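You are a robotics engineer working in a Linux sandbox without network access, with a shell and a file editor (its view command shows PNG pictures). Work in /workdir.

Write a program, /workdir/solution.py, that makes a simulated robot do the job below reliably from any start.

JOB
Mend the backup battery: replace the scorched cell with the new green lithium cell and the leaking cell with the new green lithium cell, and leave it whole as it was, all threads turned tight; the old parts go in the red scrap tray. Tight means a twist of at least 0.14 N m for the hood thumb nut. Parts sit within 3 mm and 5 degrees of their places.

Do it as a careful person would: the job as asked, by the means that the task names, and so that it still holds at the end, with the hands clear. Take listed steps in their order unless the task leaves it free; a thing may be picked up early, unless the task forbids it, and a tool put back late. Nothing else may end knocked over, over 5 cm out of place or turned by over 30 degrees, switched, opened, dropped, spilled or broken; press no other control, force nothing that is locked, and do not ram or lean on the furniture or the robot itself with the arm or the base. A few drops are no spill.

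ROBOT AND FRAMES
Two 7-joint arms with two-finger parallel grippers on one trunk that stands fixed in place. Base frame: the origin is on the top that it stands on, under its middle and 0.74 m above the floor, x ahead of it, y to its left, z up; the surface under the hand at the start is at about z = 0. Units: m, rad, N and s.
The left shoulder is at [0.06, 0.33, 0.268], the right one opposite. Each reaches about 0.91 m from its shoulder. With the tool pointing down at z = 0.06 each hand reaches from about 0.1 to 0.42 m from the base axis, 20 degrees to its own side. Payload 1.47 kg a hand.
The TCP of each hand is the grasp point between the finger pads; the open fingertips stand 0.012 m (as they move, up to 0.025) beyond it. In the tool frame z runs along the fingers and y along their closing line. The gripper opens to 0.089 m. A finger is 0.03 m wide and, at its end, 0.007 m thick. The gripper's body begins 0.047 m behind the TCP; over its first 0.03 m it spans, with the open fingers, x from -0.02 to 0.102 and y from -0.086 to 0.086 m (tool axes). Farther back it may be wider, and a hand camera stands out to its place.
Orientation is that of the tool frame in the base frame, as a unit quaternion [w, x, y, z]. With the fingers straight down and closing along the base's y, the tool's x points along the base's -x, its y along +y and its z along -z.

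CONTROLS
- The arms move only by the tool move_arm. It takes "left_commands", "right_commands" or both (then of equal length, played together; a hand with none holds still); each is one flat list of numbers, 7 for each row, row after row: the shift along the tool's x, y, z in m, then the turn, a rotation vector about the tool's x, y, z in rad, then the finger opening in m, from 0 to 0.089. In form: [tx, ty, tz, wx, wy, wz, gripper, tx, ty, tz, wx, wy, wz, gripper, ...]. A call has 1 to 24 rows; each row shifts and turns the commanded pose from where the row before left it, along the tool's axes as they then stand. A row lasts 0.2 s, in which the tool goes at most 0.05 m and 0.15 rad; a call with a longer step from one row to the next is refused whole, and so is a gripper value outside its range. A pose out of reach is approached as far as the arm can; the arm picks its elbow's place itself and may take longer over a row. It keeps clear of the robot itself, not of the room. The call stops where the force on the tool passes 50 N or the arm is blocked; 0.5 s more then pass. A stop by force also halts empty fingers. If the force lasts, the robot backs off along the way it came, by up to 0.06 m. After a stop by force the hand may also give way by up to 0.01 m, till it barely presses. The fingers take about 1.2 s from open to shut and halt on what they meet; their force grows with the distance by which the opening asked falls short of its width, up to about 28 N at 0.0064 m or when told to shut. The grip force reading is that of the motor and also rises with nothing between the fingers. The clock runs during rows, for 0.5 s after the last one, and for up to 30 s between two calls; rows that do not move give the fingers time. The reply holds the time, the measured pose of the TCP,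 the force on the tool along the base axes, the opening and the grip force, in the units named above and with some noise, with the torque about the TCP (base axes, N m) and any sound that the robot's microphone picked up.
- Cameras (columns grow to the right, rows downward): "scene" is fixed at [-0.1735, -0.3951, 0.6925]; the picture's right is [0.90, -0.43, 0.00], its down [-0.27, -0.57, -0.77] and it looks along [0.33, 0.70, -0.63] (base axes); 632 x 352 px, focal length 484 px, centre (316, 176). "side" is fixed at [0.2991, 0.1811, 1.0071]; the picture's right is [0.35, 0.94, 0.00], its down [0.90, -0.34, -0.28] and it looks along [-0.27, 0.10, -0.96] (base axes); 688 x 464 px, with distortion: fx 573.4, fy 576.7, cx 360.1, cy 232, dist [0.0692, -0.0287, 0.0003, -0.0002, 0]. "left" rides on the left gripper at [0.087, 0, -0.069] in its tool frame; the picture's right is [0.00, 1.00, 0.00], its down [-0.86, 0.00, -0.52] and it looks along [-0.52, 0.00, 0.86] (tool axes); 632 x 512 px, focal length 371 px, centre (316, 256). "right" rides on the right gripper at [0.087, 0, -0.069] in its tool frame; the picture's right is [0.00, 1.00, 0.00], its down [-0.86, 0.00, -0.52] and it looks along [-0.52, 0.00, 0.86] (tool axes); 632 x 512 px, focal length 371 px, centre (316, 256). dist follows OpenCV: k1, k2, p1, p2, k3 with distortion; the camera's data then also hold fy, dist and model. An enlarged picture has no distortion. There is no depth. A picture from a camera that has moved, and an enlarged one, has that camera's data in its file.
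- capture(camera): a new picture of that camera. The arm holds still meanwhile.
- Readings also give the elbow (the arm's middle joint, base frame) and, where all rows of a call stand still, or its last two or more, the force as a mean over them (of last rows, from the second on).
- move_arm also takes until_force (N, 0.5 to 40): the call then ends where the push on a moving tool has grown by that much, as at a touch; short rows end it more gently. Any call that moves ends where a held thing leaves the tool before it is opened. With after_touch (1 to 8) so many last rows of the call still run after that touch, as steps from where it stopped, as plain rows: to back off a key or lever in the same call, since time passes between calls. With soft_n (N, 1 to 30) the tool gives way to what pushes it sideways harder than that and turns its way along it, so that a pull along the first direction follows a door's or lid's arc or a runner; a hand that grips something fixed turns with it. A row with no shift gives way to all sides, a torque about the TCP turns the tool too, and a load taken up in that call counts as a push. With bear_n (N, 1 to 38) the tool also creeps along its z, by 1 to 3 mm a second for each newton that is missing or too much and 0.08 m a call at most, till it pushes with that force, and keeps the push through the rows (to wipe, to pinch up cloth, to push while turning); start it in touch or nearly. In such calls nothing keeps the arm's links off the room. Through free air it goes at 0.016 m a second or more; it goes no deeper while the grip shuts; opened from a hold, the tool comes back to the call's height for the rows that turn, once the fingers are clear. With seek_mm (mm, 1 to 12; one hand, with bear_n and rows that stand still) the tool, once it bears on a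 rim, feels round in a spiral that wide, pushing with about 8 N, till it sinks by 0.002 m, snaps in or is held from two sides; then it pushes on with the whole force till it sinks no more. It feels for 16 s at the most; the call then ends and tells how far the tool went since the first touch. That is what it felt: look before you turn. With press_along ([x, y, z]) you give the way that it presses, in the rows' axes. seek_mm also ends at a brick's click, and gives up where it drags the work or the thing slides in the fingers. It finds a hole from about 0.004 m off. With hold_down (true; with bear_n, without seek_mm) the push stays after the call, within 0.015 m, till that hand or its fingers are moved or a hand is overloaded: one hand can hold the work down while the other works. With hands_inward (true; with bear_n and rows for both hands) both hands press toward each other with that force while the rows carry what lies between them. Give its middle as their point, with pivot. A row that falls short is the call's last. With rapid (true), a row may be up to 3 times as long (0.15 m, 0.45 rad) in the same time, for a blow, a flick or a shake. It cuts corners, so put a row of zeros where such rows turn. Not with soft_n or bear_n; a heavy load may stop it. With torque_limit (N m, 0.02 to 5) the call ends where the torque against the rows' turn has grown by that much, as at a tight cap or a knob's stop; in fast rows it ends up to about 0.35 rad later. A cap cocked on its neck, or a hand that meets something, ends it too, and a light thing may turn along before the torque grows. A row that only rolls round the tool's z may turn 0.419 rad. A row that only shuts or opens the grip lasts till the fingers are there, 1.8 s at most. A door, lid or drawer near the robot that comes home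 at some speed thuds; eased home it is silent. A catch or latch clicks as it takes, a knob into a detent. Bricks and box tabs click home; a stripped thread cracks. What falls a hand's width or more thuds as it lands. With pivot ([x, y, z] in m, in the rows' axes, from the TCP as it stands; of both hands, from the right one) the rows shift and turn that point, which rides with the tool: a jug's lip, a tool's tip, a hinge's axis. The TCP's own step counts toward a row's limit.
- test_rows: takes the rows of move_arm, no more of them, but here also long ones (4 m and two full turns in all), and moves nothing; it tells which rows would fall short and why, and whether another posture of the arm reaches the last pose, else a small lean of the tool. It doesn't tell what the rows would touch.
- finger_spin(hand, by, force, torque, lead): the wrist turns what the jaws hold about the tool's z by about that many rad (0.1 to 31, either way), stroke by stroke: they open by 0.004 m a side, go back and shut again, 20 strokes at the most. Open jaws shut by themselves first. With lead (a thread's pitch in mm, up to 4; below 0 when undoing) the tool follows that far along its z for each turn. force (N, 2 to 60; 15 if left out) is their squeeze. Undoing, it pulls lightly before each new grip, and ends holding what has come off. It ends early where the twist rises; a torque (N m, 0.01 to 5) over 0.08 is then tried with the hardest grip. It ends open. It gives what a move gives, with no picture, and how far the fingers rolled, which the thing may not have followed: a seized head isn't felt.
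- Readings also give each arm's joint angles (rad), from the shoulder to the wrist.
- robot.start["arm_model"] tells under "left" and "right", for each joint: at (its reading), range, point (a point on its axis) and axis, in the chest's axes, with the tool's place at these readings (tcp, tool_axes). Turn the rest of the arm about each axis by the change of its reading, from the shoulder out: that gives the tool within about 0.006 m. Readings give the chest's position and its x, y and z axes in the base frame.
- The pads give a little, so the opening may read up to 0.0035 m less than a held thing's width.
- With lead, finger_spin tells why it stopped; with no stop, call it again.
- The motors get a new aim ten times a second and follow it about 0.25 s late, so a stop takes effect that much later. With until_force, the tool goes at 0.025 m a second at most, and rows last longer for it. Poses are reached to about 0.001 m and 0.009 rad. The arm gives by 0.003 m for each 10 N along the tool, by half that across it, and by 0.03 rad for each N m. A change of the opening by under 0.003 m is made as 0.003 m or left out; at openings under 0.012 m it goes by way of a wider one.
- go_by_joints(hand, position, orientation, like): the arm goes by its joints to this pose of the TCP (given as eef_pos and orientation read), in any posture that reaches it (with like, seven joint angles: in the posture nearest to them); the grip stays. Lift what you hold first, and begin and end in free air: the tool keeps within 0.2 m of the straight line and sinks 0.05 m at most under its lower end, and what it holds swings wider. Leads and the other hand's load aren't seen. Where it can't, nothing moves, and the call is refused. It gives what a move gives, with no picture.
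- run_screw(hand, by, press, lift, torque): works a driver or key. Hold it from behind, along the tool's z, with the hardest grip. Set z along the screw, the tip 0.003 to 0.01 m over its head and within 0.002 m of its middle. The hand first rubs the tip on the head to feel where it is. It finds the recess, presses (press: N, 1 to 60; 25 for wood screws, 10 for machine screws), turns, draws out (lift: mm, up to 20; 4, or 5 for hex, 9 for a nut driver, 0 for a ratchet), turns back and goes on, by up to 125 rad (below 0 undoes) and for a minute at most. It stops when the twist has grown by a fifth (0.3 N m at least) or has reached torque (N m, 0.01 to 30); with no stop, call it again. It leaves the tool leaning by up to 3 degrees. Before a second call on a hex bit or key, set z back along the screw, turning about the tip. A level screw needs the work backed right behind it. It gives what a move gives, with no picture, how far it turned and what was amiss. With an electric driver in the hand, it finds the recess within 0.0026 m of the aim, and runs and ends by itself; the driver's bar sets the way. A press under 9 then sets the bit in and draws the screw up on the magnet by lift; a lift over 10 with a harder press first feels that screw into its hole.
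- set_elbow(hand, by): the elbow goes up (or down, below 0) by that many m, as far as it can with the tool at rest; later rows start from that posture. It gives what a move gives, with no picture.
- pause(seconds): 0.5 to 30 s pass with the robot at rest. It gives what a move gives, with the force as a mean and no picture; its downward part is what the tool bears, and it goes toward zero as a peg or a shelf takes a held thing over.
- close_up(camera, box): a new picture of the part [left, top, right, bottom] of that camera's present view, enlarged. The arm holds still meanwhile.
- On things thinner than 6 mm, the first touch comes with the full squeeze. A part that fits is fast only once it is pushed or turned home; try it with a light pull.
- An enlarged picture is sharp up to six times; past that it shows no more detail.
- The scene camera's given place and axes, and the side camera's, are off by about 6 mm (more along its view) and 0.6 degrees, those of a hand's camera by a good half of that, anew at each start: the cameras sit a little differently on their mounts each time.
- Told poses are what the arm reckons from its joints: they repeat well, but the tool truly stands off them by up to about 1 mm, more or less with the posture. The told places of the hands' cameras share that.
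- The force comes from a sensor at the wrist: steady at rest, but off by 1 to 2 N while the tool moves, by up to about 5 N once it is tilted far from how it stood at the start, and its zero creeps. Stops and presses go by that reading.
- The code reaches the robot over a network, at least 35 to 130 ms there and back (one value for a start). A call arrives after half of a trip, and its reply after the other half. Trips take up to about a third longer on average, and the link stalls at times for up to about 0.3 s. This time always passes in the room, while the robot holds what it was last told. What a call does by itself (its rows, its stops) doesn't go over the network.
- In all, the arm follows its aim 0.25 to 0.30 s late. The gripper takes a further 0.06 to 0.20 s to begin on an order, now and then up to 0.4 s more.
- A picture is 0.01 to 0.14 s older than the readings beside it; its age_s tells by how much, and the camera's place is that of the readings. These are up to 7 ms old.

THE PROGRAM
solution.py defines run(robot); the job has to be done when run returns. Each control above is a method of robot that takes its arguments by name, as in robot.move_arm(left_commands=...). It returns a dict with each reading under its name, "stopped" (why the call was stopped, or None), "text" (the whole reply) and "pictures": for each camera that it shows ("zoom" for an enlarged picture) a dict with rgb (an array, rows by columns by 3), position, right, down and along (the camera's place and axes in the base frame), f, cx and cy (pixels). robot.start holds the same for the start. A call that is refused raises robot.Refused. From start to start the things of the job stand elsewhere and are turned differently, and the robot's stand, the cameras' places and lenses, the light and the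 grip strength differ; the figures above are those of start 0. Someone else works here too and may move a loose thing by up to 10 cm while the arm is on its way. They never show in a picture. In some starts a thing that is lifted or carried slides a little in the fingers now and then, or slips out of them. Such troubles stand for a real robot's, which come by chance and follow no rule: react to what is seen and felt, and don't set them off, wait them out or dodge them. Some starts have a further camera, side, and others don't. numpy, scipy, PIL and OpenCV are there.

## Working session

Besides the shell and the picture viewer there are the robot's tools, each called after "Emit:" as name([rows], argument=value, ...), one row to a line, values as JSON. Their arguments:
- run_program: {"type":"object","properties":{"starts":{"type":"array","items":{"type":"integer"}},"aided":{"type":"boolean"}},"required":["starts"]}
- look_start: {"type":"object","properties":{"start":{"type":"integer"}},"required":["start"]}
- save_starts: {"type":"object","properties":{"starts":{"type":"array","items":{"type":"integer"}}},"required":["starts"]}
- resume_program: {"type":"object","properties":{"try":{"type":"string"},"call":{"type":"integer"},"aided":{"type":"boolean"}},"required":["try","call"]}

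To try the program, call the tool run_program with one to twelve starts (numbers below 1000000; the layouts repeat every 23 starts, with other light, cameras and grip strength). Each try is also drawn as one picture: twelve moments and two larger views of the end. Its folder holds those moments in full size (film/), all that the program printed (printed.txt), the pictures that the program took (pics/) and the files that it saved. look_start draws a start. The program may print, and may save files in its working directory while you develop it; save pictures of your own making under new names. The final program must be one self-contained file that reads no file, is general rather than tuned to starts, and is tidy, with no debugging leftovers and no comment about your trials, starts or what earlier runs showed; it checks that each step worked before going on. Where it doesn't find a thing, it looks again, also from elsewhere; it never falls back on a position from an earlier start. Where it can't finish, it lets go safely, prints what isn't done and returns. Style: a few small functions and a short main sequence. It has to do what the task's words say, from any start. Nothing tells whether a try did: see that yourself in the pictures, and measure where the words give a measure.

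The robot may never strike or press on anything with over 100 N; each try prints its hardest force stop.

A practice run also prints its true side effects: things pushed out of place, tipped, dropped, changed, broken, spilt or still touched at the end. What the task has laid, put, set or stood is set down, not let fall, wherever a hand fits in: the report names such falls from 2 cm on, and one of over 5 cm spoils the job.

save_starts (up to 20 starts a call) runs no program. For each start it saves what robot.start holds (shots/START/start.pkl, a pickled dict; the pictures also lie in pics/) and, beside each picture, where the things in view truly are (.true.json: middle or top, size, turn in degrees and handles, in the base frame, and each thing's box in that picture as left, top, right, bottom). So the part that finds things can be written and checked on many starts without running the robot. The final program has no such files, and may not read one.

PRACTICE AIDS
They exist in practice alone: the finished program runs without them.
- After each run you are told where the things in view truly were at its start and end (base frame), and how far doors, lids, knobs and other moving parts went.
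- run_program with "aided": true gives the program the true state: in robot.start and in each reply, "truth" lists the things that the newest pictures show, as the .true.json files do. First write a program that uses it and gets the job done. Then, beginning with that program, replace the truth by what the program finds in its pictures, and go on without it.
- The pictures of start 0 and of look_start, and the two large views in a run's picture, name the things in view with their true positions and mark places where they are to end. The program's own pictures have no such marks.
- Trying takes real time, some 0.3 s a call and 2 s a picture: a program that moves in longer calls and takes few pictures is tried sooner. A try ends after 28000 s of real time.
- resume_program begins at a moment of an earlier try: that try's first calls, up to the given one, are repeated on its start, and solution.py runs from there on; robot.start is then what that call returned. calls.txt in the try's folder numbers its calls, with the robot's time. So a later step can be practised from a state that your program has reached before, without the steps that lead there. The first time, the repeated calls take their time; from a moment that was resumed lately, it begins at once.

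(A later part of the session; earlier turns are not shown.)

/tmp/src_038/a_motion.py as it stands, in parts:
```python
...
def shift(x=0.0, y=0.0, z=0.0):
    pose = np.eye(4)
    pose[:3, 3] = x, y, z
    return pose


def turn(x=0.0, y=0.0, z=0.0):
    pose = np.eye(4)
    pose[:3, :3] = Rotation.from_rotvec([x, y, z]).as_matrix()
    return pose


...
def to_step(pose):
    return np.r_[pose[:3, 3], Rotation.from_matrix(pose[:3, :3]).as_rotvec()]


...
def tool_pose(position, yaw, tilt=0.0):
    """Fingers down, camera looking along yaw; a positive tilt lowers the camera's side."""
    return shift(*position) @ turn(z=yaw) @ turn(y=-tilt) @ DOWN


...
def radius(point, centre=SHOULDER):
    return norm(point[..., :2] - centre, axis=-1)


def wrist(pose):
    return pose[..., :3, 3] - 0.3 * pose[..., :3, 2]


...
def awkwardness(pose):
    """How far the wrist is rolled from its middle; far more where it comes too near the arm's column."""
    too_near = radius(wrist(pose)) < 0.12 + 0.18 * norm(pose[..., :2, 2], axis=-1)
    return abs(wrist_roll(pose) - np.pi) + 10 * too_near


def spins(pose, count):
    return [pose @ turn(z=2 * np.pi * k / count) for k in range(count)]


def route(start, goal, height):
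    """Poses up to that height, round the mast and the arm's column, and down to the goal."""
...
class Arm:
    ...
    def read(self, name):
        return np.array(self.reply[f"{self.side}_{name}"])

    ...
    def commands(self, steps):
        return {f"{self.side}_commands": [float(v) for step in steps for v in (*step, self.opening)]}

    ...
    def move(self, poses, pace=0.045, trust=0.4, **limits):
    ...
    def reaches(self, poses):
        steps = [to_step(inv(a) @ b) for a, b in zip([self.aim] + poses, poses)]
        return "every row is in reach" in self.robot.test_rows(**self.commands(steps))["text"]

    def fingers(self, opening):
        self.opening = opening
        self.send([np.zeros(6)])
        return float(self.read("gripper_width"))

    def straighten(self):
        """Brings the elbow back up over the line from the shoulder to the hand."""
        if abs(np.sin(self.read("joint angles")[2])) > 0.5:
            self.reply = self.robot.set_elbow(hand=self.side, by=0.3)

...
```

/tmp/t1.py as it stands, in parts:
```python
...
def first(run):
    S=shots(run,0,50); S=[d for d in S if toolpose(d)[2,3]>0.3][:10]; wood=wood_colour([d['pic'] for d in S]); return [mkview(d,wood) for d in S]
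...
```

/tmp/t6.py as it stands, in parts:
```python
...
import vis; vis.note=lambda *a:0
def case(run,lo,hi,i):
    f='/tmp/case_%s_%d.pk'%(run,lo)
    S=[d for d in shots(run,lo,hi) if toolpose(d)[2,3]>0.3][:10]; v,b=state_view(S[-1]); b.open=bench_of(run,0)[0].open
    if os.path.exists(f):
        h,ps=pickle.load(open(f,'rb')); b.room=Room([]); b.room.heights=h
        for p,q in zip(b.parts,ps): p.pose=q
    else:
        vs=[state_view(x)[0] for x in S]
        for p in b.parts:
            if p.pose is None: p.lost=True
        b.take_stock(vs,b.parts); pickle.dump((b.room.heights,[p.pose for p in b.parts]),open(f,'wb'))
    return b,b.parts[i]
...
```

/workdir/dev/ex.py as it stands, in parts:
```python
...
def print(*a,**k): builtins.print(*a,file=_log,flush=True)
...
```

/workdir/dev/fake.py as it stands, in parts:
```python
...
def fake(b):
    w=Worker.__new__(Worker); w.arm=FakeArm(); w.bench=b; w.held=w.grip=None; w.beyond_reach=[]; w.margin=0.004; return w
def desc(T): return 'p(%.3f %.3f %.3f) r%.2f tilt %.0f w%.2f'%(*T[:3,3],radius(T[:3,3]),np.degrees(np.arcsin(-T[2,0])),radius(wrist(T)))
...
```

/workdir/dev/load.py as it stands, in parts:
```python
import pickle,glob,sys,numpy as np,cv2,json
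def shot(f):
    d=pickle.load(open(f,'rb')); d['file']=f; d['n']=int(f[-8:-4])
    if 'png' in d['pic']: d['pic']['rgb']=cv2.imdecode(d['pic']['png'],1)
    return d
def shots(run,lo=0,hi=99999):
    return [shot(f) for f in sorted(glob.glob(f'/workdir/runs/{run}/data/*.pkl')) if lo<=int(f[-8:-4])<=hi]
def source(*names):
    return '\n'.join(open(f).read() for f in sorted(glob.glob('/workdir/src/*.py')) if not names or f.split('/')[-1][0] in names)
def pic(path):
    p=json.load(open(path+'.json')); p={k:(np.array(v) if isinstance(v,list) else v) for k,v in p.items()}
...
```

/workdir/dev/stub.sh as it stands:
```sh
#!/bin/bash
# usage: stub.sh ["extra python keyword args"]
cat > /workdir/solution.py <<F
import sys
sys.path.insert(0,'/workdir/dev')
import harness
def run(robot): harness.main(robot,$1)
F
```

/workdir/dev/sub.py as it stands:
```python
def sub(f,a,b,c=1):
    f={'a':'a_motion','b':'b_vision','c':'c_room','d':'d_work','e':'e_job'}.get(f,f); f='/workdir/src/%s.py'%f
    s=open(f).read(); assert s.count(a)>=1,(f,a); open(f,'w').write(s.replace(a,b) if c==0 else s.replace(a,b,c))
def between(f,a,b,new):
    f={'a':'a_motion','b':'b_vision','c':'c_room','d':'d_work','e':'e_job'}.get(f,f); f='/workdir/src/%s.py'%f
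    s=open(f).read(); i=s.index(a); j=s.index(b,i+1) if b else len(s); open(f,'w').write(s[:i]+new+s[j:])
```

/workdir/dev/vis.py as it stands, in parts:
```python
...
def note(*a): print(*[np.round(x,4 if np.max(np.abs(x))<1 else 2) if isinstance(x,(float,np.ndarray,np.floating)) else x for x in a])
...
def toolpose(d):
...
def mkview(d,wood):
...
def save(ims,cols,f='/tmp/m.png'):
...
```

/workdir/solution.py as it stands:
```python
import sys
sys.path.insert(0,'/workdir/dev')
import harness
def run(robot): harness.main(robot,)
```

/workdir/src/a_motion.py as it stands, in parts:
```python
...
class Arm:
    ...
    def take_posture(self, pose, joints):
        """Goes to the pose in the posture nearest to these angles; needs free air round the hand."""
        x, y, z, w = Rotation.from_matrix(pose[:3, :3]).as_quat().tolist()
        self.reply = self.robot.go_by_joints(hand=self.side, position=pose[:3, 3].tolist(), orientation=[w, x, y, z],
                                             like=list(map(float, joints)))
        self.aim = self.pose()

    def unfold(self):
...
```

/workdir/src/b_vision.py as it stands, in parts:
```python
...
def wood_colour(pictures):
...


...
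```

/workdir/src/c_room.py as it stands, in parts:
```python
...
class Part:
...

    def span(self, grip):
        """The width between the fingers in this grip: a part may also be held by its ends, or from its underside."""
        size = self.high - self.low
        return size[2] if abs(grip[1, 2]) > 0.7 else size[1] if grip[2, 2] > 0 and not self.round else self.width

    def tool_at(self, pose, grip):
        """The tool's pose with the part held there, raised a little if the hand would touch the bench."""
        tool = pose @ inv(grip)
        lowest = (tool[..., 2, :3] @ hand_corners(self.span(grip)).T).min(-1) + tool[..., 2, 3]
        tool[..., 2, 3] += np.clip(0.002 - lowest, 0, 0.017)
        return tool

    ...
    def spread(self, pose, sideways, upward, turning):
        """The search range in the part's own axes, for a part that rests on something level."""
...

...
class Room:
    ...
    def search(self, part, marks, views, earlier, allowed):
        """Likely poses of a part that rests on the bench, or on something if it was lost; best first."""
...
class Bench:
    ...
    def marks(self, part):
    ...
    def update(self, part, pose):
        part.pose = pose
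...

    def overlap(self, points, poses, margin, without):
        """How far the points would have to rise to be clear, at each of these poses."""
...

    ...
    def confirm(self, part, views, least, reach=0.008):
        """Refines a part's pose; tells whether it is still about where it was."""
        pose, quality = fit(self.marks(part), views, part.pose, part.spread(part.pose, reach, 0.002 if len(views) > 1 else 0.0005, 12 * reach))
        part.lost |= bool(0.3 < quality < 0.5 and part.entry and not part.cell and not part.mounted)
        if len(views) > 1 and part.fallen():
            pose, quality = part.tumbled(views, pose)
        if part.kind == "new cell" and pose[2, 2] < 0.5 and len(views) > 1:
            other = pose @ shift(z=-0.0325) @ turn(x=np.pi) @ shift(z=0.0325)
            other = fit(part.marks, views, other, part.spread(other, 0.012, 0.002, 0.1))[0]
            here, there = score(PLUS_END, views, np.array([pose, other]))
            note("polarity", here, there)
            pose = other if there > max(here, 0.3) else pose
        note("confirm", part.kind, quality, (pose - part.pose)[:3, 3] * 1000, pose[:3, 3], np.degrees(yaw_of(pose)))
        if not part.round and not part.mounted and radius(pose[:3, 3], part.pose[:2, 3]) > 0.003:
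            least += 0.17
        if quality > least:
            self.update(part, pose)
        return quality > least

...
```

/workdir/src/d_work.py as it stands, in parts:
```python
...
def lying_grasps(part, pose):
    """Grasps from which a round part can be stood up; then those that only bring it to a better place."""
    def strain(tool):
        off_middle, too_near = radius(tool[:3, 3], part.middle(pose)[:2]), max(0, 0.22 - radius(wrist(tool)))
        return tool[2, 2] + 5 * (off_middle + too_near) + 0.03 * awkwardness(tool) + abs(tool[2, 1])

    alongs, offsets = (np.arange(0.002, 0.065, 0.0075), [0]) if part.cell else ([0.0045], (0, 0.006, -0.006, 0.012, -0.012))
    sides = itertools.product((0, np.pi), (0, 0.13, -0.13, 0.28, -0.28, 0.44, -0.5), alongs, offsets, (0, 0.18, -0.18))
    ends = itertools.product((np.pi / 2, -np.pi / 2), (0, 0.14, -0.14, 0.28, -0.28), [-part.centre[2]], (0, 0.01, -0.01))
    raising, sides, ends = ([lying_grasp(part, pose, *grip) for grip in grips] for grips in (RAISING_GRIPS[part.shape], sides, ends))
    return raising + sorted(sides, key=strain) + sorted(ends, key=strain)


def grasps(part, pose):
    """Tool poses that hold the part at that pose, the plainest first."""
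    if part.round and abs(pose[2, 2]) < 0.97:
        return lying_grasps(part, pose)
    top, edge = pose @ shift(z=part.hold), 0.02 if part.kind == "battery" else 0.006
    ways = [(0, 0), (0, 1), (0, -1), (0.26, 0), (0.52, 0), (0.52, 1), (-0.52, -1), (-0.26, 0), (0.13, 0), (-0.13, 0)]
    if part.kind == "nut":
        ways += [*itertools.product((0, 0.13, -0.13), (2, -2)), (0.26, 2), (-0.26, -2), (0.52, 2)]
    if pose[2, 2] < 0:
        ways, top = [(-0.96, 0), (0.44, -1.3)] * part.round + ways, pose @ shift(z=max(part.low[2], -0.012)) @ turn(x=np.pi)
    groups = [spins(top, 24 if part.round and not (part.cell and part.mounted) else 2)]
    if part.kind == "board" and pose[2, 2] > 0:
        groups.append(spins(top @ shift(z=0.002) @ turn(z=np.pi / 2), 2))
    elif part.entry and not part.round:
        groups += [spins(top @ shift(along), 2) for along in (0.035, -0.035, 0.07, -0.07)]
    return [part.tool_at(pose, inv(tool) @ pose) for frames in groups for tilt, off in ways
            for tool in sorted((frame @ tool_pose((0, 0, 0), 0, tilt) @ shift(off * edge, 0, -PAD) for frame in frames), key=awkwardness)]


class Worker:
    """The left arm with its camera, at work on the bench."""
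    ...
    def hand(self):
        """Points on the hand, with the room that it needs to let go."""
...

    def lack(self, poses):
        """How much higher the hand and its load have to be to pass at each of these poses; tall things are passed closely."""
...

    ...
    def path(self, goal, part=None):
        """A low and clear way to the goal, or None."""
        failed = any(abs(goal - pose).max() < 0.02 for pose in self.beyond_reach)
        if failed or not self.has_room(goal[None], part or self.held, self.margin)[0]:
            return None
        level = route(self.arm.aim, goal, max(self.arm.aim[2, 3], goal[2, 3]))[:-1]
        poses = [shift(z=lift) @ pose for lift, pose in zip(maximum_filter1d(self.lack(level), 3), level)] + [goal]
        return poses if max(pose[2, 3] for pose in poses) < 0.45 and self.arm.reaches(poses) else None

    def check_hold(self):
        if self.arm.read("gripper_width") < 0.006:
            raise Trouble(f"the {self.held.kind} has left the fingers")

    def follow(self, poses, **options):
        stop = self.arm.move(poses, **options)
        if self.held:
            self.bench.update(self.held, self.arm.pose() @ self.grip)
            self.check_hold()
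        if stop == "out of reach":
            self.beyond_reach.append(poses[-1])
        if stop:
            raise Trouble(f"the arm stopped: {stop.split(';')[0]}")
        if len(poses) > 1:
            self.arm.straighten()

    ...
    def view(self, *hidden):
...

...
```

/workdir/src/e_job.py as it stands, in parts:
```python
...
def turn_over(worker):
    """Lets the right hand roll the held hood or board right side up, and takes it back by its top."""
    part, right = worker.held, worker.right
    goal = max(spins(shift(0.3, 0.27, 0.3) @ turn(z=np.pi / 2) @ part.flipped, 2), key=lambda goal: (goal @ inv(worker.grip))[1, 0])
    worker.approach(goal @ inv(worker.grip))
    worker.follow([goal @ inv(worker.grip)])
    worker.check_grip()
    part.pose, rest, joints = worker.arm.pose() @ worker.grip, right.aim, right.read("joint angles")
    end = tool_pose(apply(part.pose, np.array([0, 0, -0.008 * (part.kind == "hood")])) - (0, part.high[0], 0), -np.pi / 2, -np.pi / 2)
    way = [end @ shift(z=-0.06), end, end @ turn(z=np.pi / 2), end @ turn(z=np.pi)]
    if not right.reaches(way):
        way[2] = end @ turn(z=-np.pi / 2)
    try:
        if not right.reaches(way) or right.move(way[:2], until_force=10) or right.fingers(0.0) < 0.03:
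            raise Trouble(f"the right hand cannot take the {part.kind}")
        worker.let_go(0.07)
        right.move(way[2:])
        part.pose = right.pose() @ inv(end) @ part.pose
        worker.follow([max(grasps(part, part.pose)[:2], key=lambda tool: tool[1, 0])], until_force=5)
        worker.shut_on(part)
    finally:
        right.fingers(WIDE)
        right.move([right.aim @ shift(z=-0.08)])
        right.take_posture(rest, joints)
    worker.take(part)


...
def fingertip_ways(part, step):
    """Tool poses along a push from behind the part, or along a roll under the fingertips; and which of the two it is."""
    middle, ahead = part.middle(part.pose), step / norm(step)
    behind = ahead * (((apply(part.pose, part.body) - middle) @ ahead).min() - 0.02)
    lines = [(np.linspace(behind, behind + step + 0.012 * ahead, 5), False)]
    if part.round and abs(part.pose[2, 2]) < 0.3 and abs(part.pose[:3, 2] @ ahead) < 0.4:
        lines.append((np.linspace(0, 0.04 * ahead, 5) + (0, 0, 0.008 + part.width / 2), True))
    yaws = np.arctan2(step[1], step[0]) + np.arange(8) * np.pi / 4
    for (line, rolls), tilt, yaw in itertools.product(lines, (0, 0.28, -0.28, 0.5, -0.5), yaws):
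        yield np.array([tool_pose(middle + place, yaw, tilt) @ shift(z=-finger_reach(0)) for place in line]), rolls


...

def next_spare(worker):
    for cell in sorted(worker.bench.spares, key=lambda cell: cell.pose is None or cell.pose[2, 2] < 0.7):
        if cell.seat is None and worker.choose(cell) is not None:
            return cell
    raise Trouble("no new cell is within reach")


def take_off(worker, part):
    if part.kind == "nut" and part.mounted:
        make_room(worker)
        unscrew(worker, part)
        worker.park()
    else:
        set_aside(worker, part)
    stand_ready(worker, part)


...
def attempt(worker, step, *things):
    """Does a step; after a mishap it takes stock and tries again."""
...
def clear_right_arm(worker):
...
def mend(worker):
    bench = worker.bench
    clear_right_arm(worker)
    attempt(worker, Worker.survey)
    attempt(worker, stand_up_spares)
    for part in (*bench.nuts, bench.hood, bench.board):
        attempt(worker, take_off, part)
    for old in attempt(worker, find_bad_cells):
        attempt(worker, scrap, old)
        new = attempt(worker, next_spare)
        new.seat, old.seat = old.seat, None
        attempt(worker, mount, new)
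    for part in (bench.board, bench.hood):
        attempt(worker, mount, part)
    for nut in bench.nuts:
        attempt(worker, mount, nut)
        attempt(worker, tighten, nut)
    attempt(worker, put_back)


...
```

View /tmp/m.png

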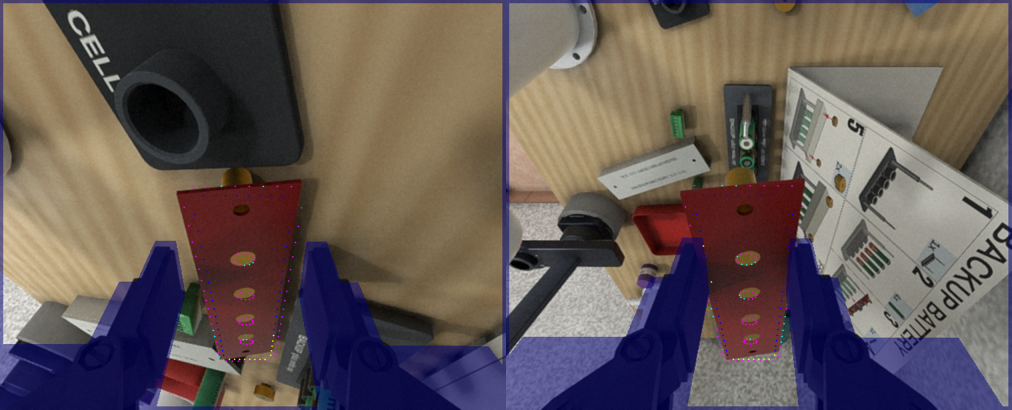

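```bash
cd /workdir/dev && sed -n '/===== mount hood 0/,/===== mount nut/p' ../runs/044_start133/log.txt | grep -E "=====|find|tumbled|confirm hood|TROUBLE|between" | cut -c1-130 | head -40; cat > /tmp/t11.py <<'E'
import sys; sys.path.insert(0,'/workdir/dev')
from vis import *
S=shots('044_start133',1290,1500); last=None
for d in S:
    t=[(t['centre'],t.get('turn_deg',t.get('turn'))) for t in d['truth'] if t['name']=='grey battery hood']
    if t and t!=last: print(d['n'],t); last=t
print([t for t in S[0]['truth']][0])
E
python3 /tmp/t11.py
```

```text
===== mount hood 0 @1299
confirm hood 0.524 [0.0104 -0.0227 0.1570] [0.0686 0.1230 0.0235] 112.257
TROUBLE the arm stopped: stopped in row 4 (left hand): the force on the tool changed by as much as was asked 
===== mount hood 1 @1316
   tumbled? 0.529 [0.00 0.00 1.00] 1.139
   tumbled? 0.538 [0.01 0.01 1.00] -0.645
   tumbled? 0.514 [0.00 0.00 -1.00] 0.503
   tumbled? 0.517 [-0.01 -0.01 -1.00] -0.695
confirm hood 0.529 [-16.92 5.12 0.62] [0.0517 0.1281 0.0241] 112.446
   tumbled? 0.532 [0.00 0.00 1.00] 0.952
   tumbled? 0.533 [-0.00 -0.00 1.00] 0.788
   tumbled? 0.579 [0.00 0.00 -1.00] 1.067
   tumbled? 0.583 [0.01 -0.00 -1.00] 0.902
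confirm hood 0.579 [-4.28 9.65 -23.07] [0.0474 0.1377 0.0011] -67.664
TROUBLE the hood is out of reach 
===== mount hood 2 @1369
   tumbled? 0.549 [0.00 0.00 -1.00] 0.498
   tumbled? 0.555 [-0.02 -0.01 -1.00] -0.397
   tumbled? 0.572 [-0.00 -0.00 1.00] 0.178
   tumbled? 0.576 [0.01 0.00 1.00] -0.525
confirm hood 0.549 [-2.64 5.50 -0.57] [0.0447 0.1432 0.0005] -67.603
find hood (38 158 12 up1.0: 0.49) (38 158 12 up-1.0: 0.38) (38 158 12 up-1.0: 0.38) (39 158 13 up-1.0: 0.36) (39 157 13 up-1.0: 0.
   tumbled? 0.758 [0.01 0.00 1.00] -0.300
   tumbled? 0.758 [0.01 0.00 1.00] -0.300
   tumbled? 0.657 [-0.01 -0.00 -1.00] -0.107
   tumbled? 0.657 [-0.01 -0.00 -1.00] -0.107
confirm hood 0.758 [-0.0094 0.0002 -0.0019] [0.0383 0.1581 0.0232] 112.331
   tumbled? 0.806 [0.01 0.00 1.00] -0.317
   tumbled? 0.809 [0.01 0.00 1.00] 0.034
   tumbled? 0.740 [-0.01 -0.00 -1.00] -0.325
   tumbled? 0.742 [-0.01 -0.00 -1.00] 0.290
confirm hood 0.806 [0.3668 -0.0083 0.0788] [0.0387 0.1581 0.0233] 112.226
   between 0.797
confirm hood 0.843 [0.0676 0.5441 0.3989] [0.0559 0.1242 0.0234] 112.186
   tumbled? 0.820 [0.00 0.00 1.00] 0.686
   tumbled? 0.823 [0.01 0.00 1.00] 0.340
   tumbled? 0.734 [0.00 0.00 -1.00] 0.700
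   tumbled? 0.736 [-0.01 -0.00 -1.00] 0.411
confirm hood 0.820 [0.1087 0.1979 0.2867] [0.0560 0.1244 0.0237] 112.188
   between 0.801
1295 [([0.068, 0.123, 0.012], None)]
1310 [([0.038, 0.158, 0.012], None)]
1448 [([0.039, 0.158, 0.023], None)]
1453 [([0.055, 0.124, 0.255], None)]
1461 [([0.055, 0.124, 0.012], None)]
1490 [([0.161, 0.224, 0.107], None)]
1493 [([0.287, 0.095, 0.108], None)]
1494 [([0.287, 0.096, 0.108], None)]
{'name': 'backup battery base', 'centre': [0.224, 0.159, 0.054], 'size': [0.176, 0.064, 0.107], 'yaw': -136.0, 'tilt': 0, 'foot_top_z': [0.0, 0.107]}
```

```bash
cd /workdir && awk '/===== mount nut 0/{c++} c==1' runs/044_start120/log.txt | sed '/===== tighten/,$d' | tail -22 | sed 's/ J \[[^]]*\]//' | cut -c1-140 | grep -v capture;  sed -n '/===== tighten nut 0/,$p' runs/044_start120/log.txt | sed 's/ J \[[^]]*\]//' | cut -c1-140 | grep -v capture | grep -n -m3 -B3 "confirm battery" | head -20
```

```text
   grip nut 0.763 0.763 [0.47 0.15 -1.19]
#1062 1019/845 move l 3  p [0.1512, -0.0074, 0.1659] F [0.2, 0.3, -0.2] Tz -0.01 w 0.0205 
#1063 1021/846 move l 3 {'until_force': 4} p [0.1514, -0.0074, 0.142] F [0.3, 0.4, 0.1] Tz -0.01 w 0.0205 
#1064 1022/846 move l 2  p [0.1515, -0.0073, 0.1418] F [0.1, 0.3, 0.1] Tz 0.0 w 0.0205 
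   arrived [-0.29 -0.19 -0.25 1.55 -1.26 2.69]
#1065 1024/848 move l 13 {'until_force': 4} p [0.1517, -0.0075, 0.1333] F [-0.3, 1.2, 0.6] Tz -0.01 w 0.0205 STOP stopped in row 7 (left han
   lower True 5.754
#1066 1025/849 move l 8 {'until_force': 6} p [0.1517, -0.0072, 0.1329] F [-0.1, 1.2, -0.4] Tz -0.02 w 0.0205 STOP stopped in row 3 (left han
   lower True 5.354
#1067 1042/864 move l 3 {'bear_n': 5, 'seek_mm': 3} p [0.1458, -0.0095, 0.1254] F [3.9, -3.7, 2.5] Tz 0.0 w 0.0205  the left tool went since
#1068 1044/865 move l 4 {'until_force': 6} p [0.1455, -0.0094, 0.1253] F [0.3, 0.5, 0.4] Tz -0.01 w 0.0205 STOP stopped in row 2 (left hand)
   lower True -2.246
#1069 1045/865 move l 1  p [0.1455, -0.0095, 0.1253] F [0.0, 0.3, 0.2] Tz -0.02 w 0.0385 
#1070 1047/866 move l 5 {'until_force': 12} p [0.1453, -0.009, 0.1656] F [-0.1, 0.3, 0.3] Tz -0.01 w 0.0385 
#1072 1049/866 move l 5  p [0.2013, -0.005, 0.1676] F [-0.2, 0.1, 0.3] Tz -0.02 w 0.0385 
#1075 1050/868 move l 4  p [0.2511, -0.0014, 0.1676] F [0.4, 0.2, 0.5] Tz -0.01 w 0.0385 
confirm battery 0.577 [-7.83 -2.99 0.24] [0.1388 0.0637 0.0017] 95.663
confirm nut 0.764 [-0.47 0.48 -0.73] [0.1457 -0.0095 0.1130] 95.663
rss 291 cpu 104
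4-#1082 1057/872 set_ l 0 {'by': 0.3} p [0.1701, -0.0531, 0.1671] F [0.2, 0.3, 0.0] Tz -0.01 w 0.0385 
5-#1085 1058/873 move l 4  p [0.1946, -0.0975, 0.1675] F [-0.2, 0.3, -0.2] Tz -0.01 w 0.0385 
6-#1086 1059/873 set_ l 0 {'by': 0.3} p [0.1944, -0.0973, 0.1675] F [-0.2, 0.2, 0.3] Tz -0.01 w 0.0385 
7:confirm battery 0.563 [-1.86 -0.21 0.19] [0.1370 0.0635 0.0019] 97.834
--
91-#1171 1178/937 move l 4 {'until_force': 12} p [0.1473, -0.0096, 0.1638] F [0.2, 0.4, 0.0] Tz -0.01 w 0.0385 
92-#1173 1180/938 move l 5  p [0.1711, -0.053, 0.1683] F [0.4, 0.3, 0.2] Tz -0.01 w 0.0385 
93-#1176 1181/939 move l 4  p [0.1969, -0.0969, 0.168] F [0.2, 0.5, 0.2] Tz -0.02 w 0.0385 
94:confirm battery 0.530 [0.23 -0.44 -0.83] [0.1372 0.0630 0.0011] 98.069
--
110-#1196 1200/949 move l 2 {'until_force': 12} p [0.2235, 0.1472, 0.0398] F [-0.2, 0.1, 0.1] Tz -0.02 w 0.0205 
111-#1199 1203/951 move l 11  p [0.0769, 0.1298, 0.1672] F [0.2, 0.4, -0.3] Tz -0.01 w 0.0205 
112-#1202 1205/952 move l 6  p [0.1766, 0.1434, 0.1675] F [0.2, 0.3, -0.1] Tz -0.02 w 0.0205 
113:confirm battery 0.369 [-0.68 0.77 -1.27] [0.1365 0.0638 -0.0002] 97.984
```

```bash
cd /workdir && cp -r src /tmp/src_044 && PYTHONPATH=dev python3 - <<'E'
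from sub import *
sub('a','''        self.reply = self.robot.go_by_joints(hand=self.side, position=pose[:3, 3].tolist(), orientation=[w, x, y, z],
                                             like=list(map(float, joints)))
        self.aim = self.pose()
''','''        with contextlib.suppress(self.robot.Refused):
            self.reply = self.robot.go_by_joints(hand=self.side, position=pose[:3, 3].tolist(), orientation=[w, x, y, z],
                                                 like=list(map(float, joints)))
            self.aim = self.pose()
''')
sub('a','''"""Goes to the pose in the posture nearest to these angles; needs free air round the hand."""''','''"""Goes to the pose in the posture nearest to these angles, if there is a way; needs free air round the hand."""''')
between('c','    def span(self','    def tool_at','''    def span(self, grip):
        """The width between the fingers in this grip: a part may also be held by its ends, its edges or a spacer."""
        size = self.high - self.low
        if abs(grip[1, 2]) > 0.7:
            return size[2]
        if grip[2, 2] > 0 and not self.round:
            return size[1]
        return 0.01 if self.kind == "board" and abs(inv(grip)[0, 3]) > 0.05 else self.width

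''')
sub('c','''        pose, quality = fit(self.marks(part), views, part.pose, part.spread(part.pose, reach, 0.002 if len(views) > 1 else 0.0005, 12 * reach))
''','''        spread = part.spread(part.pose, reach, 0.002 if len(views) > 1 else 0.0005, 12 * reach)
        pose, quality = fit(self.marks(part), views, part.pose, spread)
        if quality < 0.65 and part in (self.hood, self.board) and not part.mounted:
            slid = fit(part.marks, views, pose, spread * (13, 0.5, 1, 0.3, 0.3, 0.3), 2000)
            pose, quality = slid if slid[1] > quality + 0.05 else (pose, quality)
''')
sub('d','''(0, 0.14, -0.14, 0.28, -0.28), [-part.centre[2]]''','''(0, 0.14, -0.14, 0.28, -0.28, 0.44, -0.6, -0.8, -0.96), [-part.centre[2]]''')
sub('d','''        groups.append(spins(top @ shift(z=0.002) @ turn(z=np.pi / 2), 2))
''','''        groups += [spins(top @ other, 2) for other in (shift(z=0.002) @ turn(z=np.pi / 2), shift(STUD), shift(-STUD))]
''')
between('d','        level = route(self.arm.aim, goal, max','    def check_hold','''        low, high = sorted((self.arm.aim[2, 3], goal[2, 3]))
        for height in [low] * (self.held is not None and high - low > 0.02) + [high]:
            level = route(self.arm.aim, goal, height)[:-1]
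            poses = [shift(z=lift) @ pose for lift, pose in zip(maximum_filter1d(self.lack(level), 3), level)] + [goal]
            if max(pose[2, 3] for pose in poses) < 0.45 and self.arm.reaches(poses):
                return poses
        return None

''')
sub('d','''        """A low and clear way to the goal, or None."""''','''        """A clear way to the goal, or None; a load is carried as low as can be."""''')
sub('d','''    def follow(self, poses, **options):
        stop = self.arm.move(poses, **options)
''','''    def follow(self, poses, pace=None, **limits):
        stop = self.arm.move(poses, pace or (0.02 if self.held else 0.045), **limits)
''')
sub('e','''(0, 0.28, -0.28, 0.5, -0.5), yaws''','''(0, 0.28, -0.28, 0.5, -0.5, -0.9), yaws''')
between('e','def next_spare(','def take_off','''def next_spare(bench):
    """The new cell to go in next: one that stands ready, if there is one."""
    return min((cell for cell in bench.spares if cell.seat is None), key=lambda cell: cell.pose is None or cell.pose[2, 2] < 0.7)


''')
sub('e','''        new = attempt(worker, next_spare)
''','''        new = next_spare(bench)
''')
sub('e','''        part.pose = right.pose() @ inv(end) @ part.pose
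        worker.follow([max(''','''        rolled = right.pose() @ inv(end) @ part.pose
        part.pose = fit(part.marks, [worker.view()], rolled, (0.008, 0.005, 0.008, 0.2, 0.1, 0.1), 2000)[0]
        note("   rolled", to_step(inv(rolled) @ part.pose) * 1000)
        worker.arm.fingers(part.width + SPARE)
        worker.follow([max(''')
E
cd dev && sed -i 's/; b.open=bench_of(run,0)\[0\].open/; b.first_views=first(run)/' /tmp/t6.py && python3 - <<'E'
s=open('/tmp/t6.py').read()
s=s.replace("def case(","def first(run):\n    S=shots(run,0,50); S=[d for d in S if toolpose(d)[2,3]>0.3][:10]; wood=wood_colour([d['pic'] for d in S]); return [mkview(d,wood) for d in S]\ndef case(")
import re
s=re.sub(r"CASES=\[.*\]\n","CASES=[('044_start132',679,720,4),('044_start137',136,180,7),('044_start137',136,180,8)]\n",s)
open('/tmp/t6.py','w').write(s)
E
python3 /tmp/t6.py 2>&1 | tail; cat > /tmp/t11.py <<'E'
import sys; sys.path.insert(0,'/workdir/dev')
from vis import *
S=shots('044_start132',548,560)
save([d['pic']['rgb'] for d in S[:2]],2)
E
python3 /tmp/t11.py
```

```text
('044_start132', 679, 720, 4) board [0.325 0.251 0.012] [ 0.1 -0.   1. ] -> ('p(0.330 0.324 0.042) r0.27 tilt -2 w0.31', np.float64(-0.12), array([-0.074,  0.   ,  0.021])) 0.026 0.2 1
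('044_start137', 136, 180, 7) new cell [0.296 0.351 0.065] [0. 0. 1.] -> ('p(0.296 0.351 0.068) r0.24 tilt -0 w0.24', np.float64(0.0), array([-0.   ,  0.   ,  0.036])) 0.034 0.1 1
('044_start137', 136, 180, 8) new cell [0.093 0.256 0.01 ] [-0.7 -0.8 -0. ] -> ('p(0.092 0.252 0.034) r0.08 tilt 25 w0.21', np.float64(0.18), array([-0.023, -0.002,  0.037])) 0.026 2.5 1
```

View /tmp/m.png

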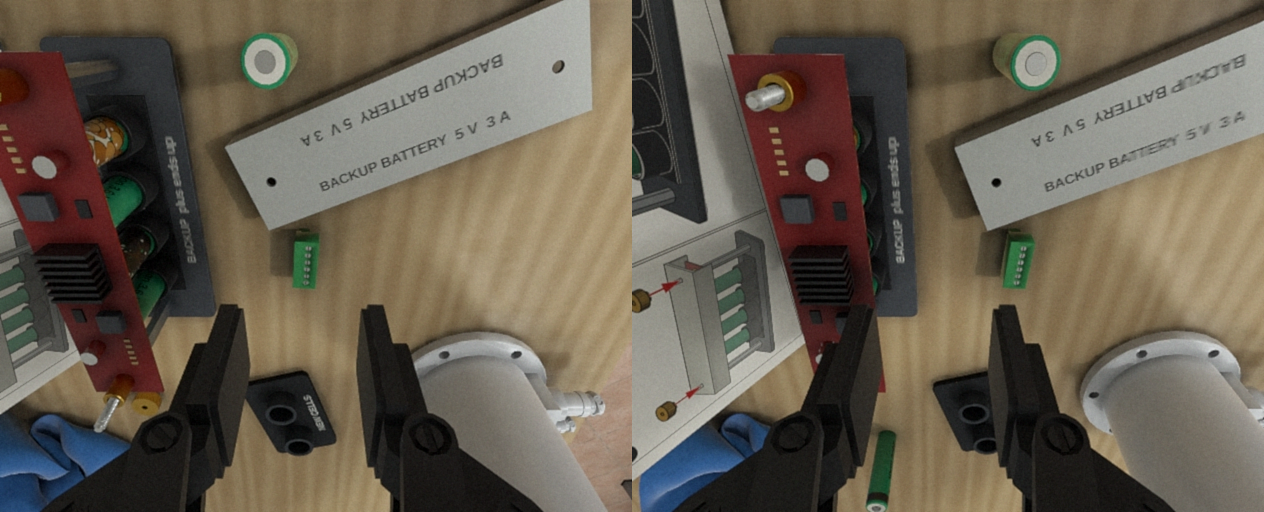

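```bash
cd /workdir && dev/stub.sh "stop=2,resume=('044_start137',136)"
```

```text
(no output)
```

Emit:
resume_program(try="044_start137", call=136, aided=true)

```text
start 137: the program ran to its end; ended at 298 s after 93 calls; force stops 0; side effects: none; picture: runs/045_start137/film.png
truly, at the start (base frame, m): backup battery base middle [0.278, 0.083, 0.054], turned -82.0 degrees; green lithium cell middle [0.272, 0.128, 0.043], turned -82.0 degrees; green lithium cell middle [0.13, 0.259, 0.009], turned -84.0 degrees; green lithium cell middle [0.28, 0.069, 0.043], turned -82.0 degrees; green lithium cell middle [0.261, 0.347, 0.009], turned -91.0 degrees; red contact board middle [0.278, 0.083, 0.083], turned -82.0 degrees; grey battery hood middle [0.278, 0.083, 0.082], turned -82.0 degrees; hood thumb nut middle [0.268, 0.157, 0.1], turned -82.0 degrees; hood thumb nut middle [0.288, 0.01, 0.1], turned -82.0 degrees; scorched cell middle [0.276, 0.098, 0.043], turned -82.0 degrees; leaking cell middle [0.284, 0.039, 0.043], turned -82.0 degrees; red scrap tray top [0.135, -0.054, 0.004], turned -16.0 degrees; battery leaflet middle [0.448, 0.048, 0.133], turned -90.0 degrees; blue cloth middle [0.43, 0.425, 0.022], its own corners [[0.35, 0.465, 0.009], [0.375, 0.435, 0.001], [0.477, 0.326, 0.001], [0.423, 0.507, 0.006]], 21% lying open; new cell holder middle [0.198, 0.304, 0.01], turned -91.0 degrees; six pole terminal middle [0.188, 0.202, 0.011], turned -92.0 degrees
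truly, at the end (base frame, m): backup battery base middle [0.278, 0.083, 0.054], turned -82.0 degrees; green lithium cell middle [0.272, 0.128, 0.043], turned -82.0 degrees; green lithium cell middle [0.115, 0.28, 0.009], turned -41.0 degrees; green lithium cell middle [0.28, 0.069, 0.043], turned -82.0 degrees; green lithium cell middle [0.296, 0.351, 0.033], turned 127.0 degrees; red contact board middle [0.278, 0.083, 0.083], turned -82.0 degrees; grey battery hood middle [0.278, 0.083, 0.082], turned -82.0 degrees; hood thumb nut middle [0.268, 0.157, 0.1], turned -82.0 degrees; hood thumb nut middle [0.288, 0.01, 0.1], turned -82.0 degrees; scorched cell middle [0.276, 0.098, 0.043], turned -82.0 degrees; leaking cell middle [0.284, 0.039, 0.043], turned -82.0 degrees; red scrap tray top [0.135, -0.054, 0.004], turned -16.0 degrees; folded teal t-shirt middle [0.293, -0.511, 0.031], turned -89.0 degrees; folded teal t-shirt middle [0.302, -0.506, 0.01], turned -91.0 degrees; relay box middle [0.228, -0.298, 0.013], turned -90.0 degrees; teal t-shirt middle [0.479, -0.283, 0.035], its own corners (two of the hem, then the upper outer ends) [[0.56, -0.287, 0.002], [0.484, -0.306, 0.001], [0.463, -0.184, 0.001], [0.54, -0.356, 0.003]], the middle of its top edge [0.387, -0.23, 0.002], 17% lying open
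stand up spares: the new cell is not where it should be
```

```bash
cd /workdir && tail -14 runs/045_start137/log.txt | cut -c1-330; cd dev; cat > /tmp/t12.py <<'E'
import sys; sys.path.insert(0,'/tmp')
from t6 import *
b,p=case('044_start137',136,180,8); w=fake(b)
G=grasps(p,p.pose); print(len(G))
for spare,margin in ((SPARE,0.004),(SPARE/2,0)):
  for t in G:
    g=inv(t)@p.pose; w.arm.opening=p.span(g)+spare
    ov=b.overlap(w.hand(),[t],margin,p)[0]; aw=awkwardness(t)
    if (ov<=0 and aw<MOST_ROLL) or (abs(g[1,2])>0.7 and spare<SPARE and radius(wrist(t))>0.2): print(spare,'END' if abs(g[1,2])>0.7 else 'side',desc(t),'ov %.3f aw %.2f'%(ov,aw))
E
python3 /tmp/t12.py
```

```text
confirm new cell 0.493 [0.0001 -0.0002 0.0002] [0.0929 0.2561 0.0100] -131.160
#191 267/61 move l 1  p [0.2514, -0.1153, 0.3397] F [-0.1, 0.1, -0.3] Tz -0.01 w 0.0341 J [0.6, 0.0, 0.6, 1.7, -0.0, 1.4, -0.2] 
   (4 tests failed; last: left hand would fall short: row 9 (row 9: the arm would meet the robot's body; short by 0.292 m and 0.0 rad; no clear posture reaches the last pose from here))
#197 271/66 move l 1  p [0.2514, -0.1154, 0.3397] F [-0.1, 0.0, -0.4] Tz -0.02 w 0.0341 J [0.6, 0.0, 0.6, 1.7, -0.0, 1.4, -0.2] 
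   (4 tests failed; last: left hand would fall short: row 9 (row 9: the arm would meet the robot's body; short by 0.292 m and 0.0 rad; no clear posture reaches the last pose from here))
#202 277/73 move l 4 {'until_force': 12} p [0.2516, -0.1149, 0.3702] F [0.2, -0.1, -0.5] Tz 0.0 w 0.0341 J [0.6, 0.0, 0.6, 1.6, -0.0, 1.5, -0.2] 
#203 278/73 move l 1  p [0.2515, -0.115, 0.3701] F [0.2, -0.1, -0.6] Tz -0.01 w 0.0 J [0.6, 0.0, 0.6, 1.6, -0.0, 1.5, -0.2] 
   (9 tests failed; last: left hand would fall short: row 8 (row 8: the arm would meet the robot's body; short by 0.277 m and 0.0 rad; no clear posture reaches the last pose from here; i)
#214 286/83 move l 1  p [0.2515, -0.115, 0.3701] F [0.2, 0.0, -0.6] Tz -0.01 w 0.0341 J [0.6, 0.0, 0.6, 1.6, -0.0, 1.5, -0.2] 
   (4 tests failed; last: left hand would fall short: row 9 (row 9: the arm would meet the robot's body; short by 0.294 m and 0.0 rad; no clear posture reaches the last pose from here))
#219 291/89 move l 4 {'until_force': 12} p [0.2509, -0.1153, 0.3999] F [-0.1, -0.1, -0.6] Tz 0.0 w 0.0341 J [0.6, 0.1, 0.6, 1.5, -0.0, 1.6, -0.2] 
#220 293/90 move l 1  p [0.251, -0.1152, 0.3997] F [0.0, -0.1, -0.6] Tz 0.0 w 0.0 J [0.6, 0.1, 0.6, 1.5, -0.0, 1.6, -0.2] 
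rss 283 cpu 44
DONE
436
0.008 side p(0.092 0.252 0.034) r0.08 tilt 25 w0.21 ov -0.001 aw 0.64
0.008 side p(0.139 0.306 0.034) r0.08 tilt 25 w0.20 ov -0.001 aw 0.65
0.008 END p(0.126 0.271 0.026) r0.09 tilt 25 w0.22 ov 0.001 aw 0.01
0.008 END p(0.119 0.277 0.026) r0.08 tilt 25 w0.21 ov 0.007 aw 0.01
0.008 END p(0.114 0.281 0.027) r0.07 tilt -34 w0.24 ov -0.004 aw 3.14
0.008 END p(0.120 0.275 0.027) r0.08 tilt -34 w0.25 ov -0.004 aw 3.14
0.008 END p(0.126 0.270 0.027) r0.09 tilt -34 w0.26 ov -0.004 aw 3.14
0.008 END p(0.117 0.279 0.027) r0.08 tilt -46 w0.29 ov -0.003 aw 3.14
0.008 END p(0.122 0.274 0.027) r0.08 tilt -46 w0.30 ov 0.003 aw 3.14
0.008 END p(0.127 0.269 0.027) r0.09 tilt -46 w0.31 ov -0.003 aw 3.14
0.008 END p(0.119 0.277 0.026) r0.08 tilt -55 w0.32 ov 0.026 aw 3.14
0.008 END p(0.123 0.273 0.026) r0.08 tilt -55 w0.33 ov 0.026 aw 3.14
0.008 END p(0.127 0.269 0.026) r0.09 tilt -55 w0.34 ov 0.035 aw 3.14
```

```bash
cd /workdir && cat > dev/probe_col.py <<'E'
import glob,re,numpy as np
def main(robot):
    G={'note':lambda *a,**k:0}; exec('\n'.join(open(f).read() for f in sorted(glob.glob('/workdir/src/*.py'))),G); globals().update(G)
    w=Worker(robot); clear_right_arm(w); arm=w.arm; b=-0.8; u=np.array([np.cos(b),np.sin(b),0]); S=np.r_[SHOULDER,0]
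    arm.move([shift(z=0.1)@arm.aim]); arm.move(route(arm.aim,tool_pose(S+0.27*u+(0,0,0.2),b-np.pi),0.3)); arm.straighten(); arm.fingers(0.03)
    out=open('probe.txt','w')
    for spin in (0,0.8,-0.8,1.57,-1.57,2.5,-2.5):
        for tilt in (0.26,0.44,0.6,0.8,0.96):
            row=[]
            for r in (0.06,0.075,0.09,0.105,0.12):
                g=tool_pose(S+r*u+(0,0,0.027),b-np.pi,tilt)@turn(z=spin)
                pre=shift(*(0.1*u+(0,0,0.06)))@g; way=route(arm.aim,pre,0.2)+[shift(z=0.04)@g,g]
                steps=[to_step(inv(a)@c) for a,c in zip([arm.aim]+way,way)]
                t=robot.test_rows(**arm.commands(steps))['text']
                ok='every row' in t
                row.append('ok' if ok else ('P' if 'no clear posture' not in t else '-')+str(len(way)-int(re.search(r'row (\d+)',t).group(1))))
                if ok: break
            print('spin',spin,'tilt',tilt,row,file=out,flush=True)
E
cat > solution.py <<'E'
import sys
sys.path.insert(0,'/workdir/dev')
import probe_col
def run(robot): probe_col.main(robot)
E
```

```text
(no output)
```

Emit:
run_program(starts=[0], aided=true)

```text
start 0: the program ran to its end; ended at 34 s after 178 calls; force stops 0; side effects: none; picture: runs/046_start0/film.png
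truly, at the start (base frame, m): backup battery base middle [0.161, 0.168, 0.054], turned -100.0 degrees; green lithium cell middle [0.207, 0.379, 0.033], turned 14.0 degrees; green lithium cell middle [0.131, 0.492, 0.033], turned -34.0 degrees; red contact board middle [0.161, 0.168, 0.083], turned -100.0 degrees; grey battery hood middle [0.161, 0.168, 0.082], turned -100.0 degrees; hood thumb nut middle [0.174, 0.241, 0.1], turned -100.0 degrees; hood thumb nut middle [0.148, 0.095, 0.1], turned -100.0 degrees; red scrap tray top [0.232, -0.02, 0.004], turned 86.0 degrees; new cell holder middle [0.225, 0.473, 0.01], turned -83.0 degrees; blue cloth middle [0.43, 0.525, 0.022], its own corners [[0.35, 0.565, 0.009], [0.375, 0.535, 0.001], [0.477, 0.426, 0.001], [0.423, 0.607, 0.006]], 21% lying open; battery leaflet middle [0.428, 0.209, 0.133], turned -91.0 degrees; six pole terminal middle [0.188, 0.302, 0.011], turned -92.0 degrees; red scrap tray middle [0.232, -0.02, 0.014], turned -94.0 degrees; teal t-shirt middle [0.479, -0.183, 0.035], its own corners (two of the hem, then the upper outer ends) [[0.56, -0.187, 0.002], [0.484, -0.206, 0.001], [0.463, -0.084, 0.001], [0.54, -0.256, 0.003]], the middle of its top edge [0.387, -0.13, 0.002], 17% lying open; relay box middle [0.228, -0.198, 0.013], turned -90.0 degrees
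truly, at the end (base frame, m): backup battery base middle [0.161, 0.168, 0.054], turned -100.0 degrees; green lithium cell middle [0.207, 0.379, 0.033], turned 14.0 degrees; green lithium cell middle [0.131, 0.492, 0.033], turned -34.0 degrees; red contact board middle [0.161, 0.168, 0.083], turned -100.0 degrees; grey battery hood middle [0.161, 0.168, 0.082], turned -100.0 degrees; hood thumb nut middle [0.174, 0.241, 0.1], turned -100.0 degrees; hood thumb nut middle [0.148, 0.095, 0.1], turned -100.0 degrees; red scrap tray top [0.232, -0.02, 0.004], turned 86.0 degrees; battery leaflet middle [0.428, 0.209, 0.133], turned -91.0 degrees; red scrap tray middle [0.232, -0.02, 0.014], turned -94.0 degrees; six pole terminal middle [0.188, 0.302, 0.011], turned -92.0 degrees; folded teal t-shirt middle [0.293, -0.411, 0.031], turned -89.0 degrees; folded teal t-shirt middle [0.301, -0.406, 0.01], turned -91.0 degrees; purple gel jar middle [0.048, -0.098, 0.023], turned -11.0 degrees; new cell holder middle [0.225, 0.473, 0.01], turned -83.0 degrees; teal t-shirt middle [0.479, -0.183, 0.035], its own corners (two of the hem, then the upper outer ends) [[0.56, -0.187, 0.002], [0.484, -0.206, 0.001], [0.463, -0.084, 0.001], [0.54, -0.256, 0.003]], the middle of its top edge [0.387, -0.13, 0.002], 17% lying open
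```

```bash
cd /workdir && cat runs/046_start0/probe.txt
```

```text
spin 0 tilt 0.26 ['-1', '-1', '-1', 'P0', 'ok']
spin 0 tilt 0.44 ['-1', '-1', '-1', 'ok']
spin 0 tilt 0.6 ['-1', '-1', '-1', 'ok']
spin 0 tilt 0.8 ['-1', '-1', '-1', 'P0', 'ok']
spin 0 tilt 0.96 ['-1', '-1', '-1', 'P1', 'ok']
spin 0.8 tilt 0.26 ['-1', '-1', '-1', 'P1', 'ok']
spin 0.8 tilt 0.44 ['-1', '-1', '-1', 'P1', 'ok']
spin 0.8 tilt 0.6 ['-1', '-1', '-1', 'P1', 'ok']
spin 0.8 tilt 0.8 ['-1', '-1', '-1', '-1', 'ok']
spin 0.8 tilt 0.96 ['-1', '-1', '-1', '-1', 'ok']
spin -0.8 tilt 0.26 ['-1', '-1', '-1', '-1', 'ok']
spin -0.8 tilt 0.44 ['-1', '-1', '-1', 'P1', 'ok']
spin -0.8 tilt 0.6 ['-1', '-1', '-1', '-1', 'ok']
spin -0.8 tilt 0.8 ['-1', '-1', '-1', '-1', 'ok']
spin -0.8 tilt 0.96 ['-1', '-1', '-1', '-1', 'ok']
spin 1.57 tilt 0.26 ['-1', '-1', '-1', '-1', '-0']
spin 1.57 tilt 0.44 ['-1', '-1', '-1', '-1', 'ok']
spin 1.57 tilt 0.6 ['-1', '-1', '-1', '-1', 'ok']
spin 1.57 tilt 0.8 ['-1', '-1', '-1', '-1', 'ok']
spin 1.57 tilt 0.96 ['-1', '-1', '-1', '-1', 'ok']
spin -1.57 tilt 0.26 ['-1', '-1', '-1', '-1', '-0']
spin -1.57 tilt 0.44 ['-1', '-1', '-1', '-1', 'ok']
spin -1.57 tilt 0.6 ['-1', '-1', '-1', '-1', 'ok']
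spin -1.57 tilt 0.8 ['-1', '-1', '-1', '-1', 'ok']
spin -1.57 tilt 0.96 ['-1', '-1', '-1', '-1', 'ok']
spin 2.5 tilt 0.26 ['-1', '-1', '-1', '-1', 'ok']
spin 2.5 tilt 0.44 ['-1', '-1', '-1', 'P1', 'ok']
spin 2.5 tilt 0.6 ['-1', '-1', '-1', 'P1', 'ok']
spin 2.5 tilt 0.8 ['-1', '-1', '-1', '-1', 'ok']
spin 2.5 tilt 0.96 ['-1', '-1', '-1', '-1', 'ok']
spin -2.5 tilt 0.26 ['-1', '-1', '-1', '-1', 'P0']
spin -2.5 tilt 0.44 ['-1', '-1', '-1', 'P1', 'ok']
spin -2.5 tilt 0.6 ['-1', '-1', '-1', 'P1', 'ok']
spin -2.5 tilt 0.8 ['-1', '-1', '-1', 'P1', 'ok']
spin -2.5 tilt 0.96 ['-1', '-1', '-1', '-1', 'ok']
```

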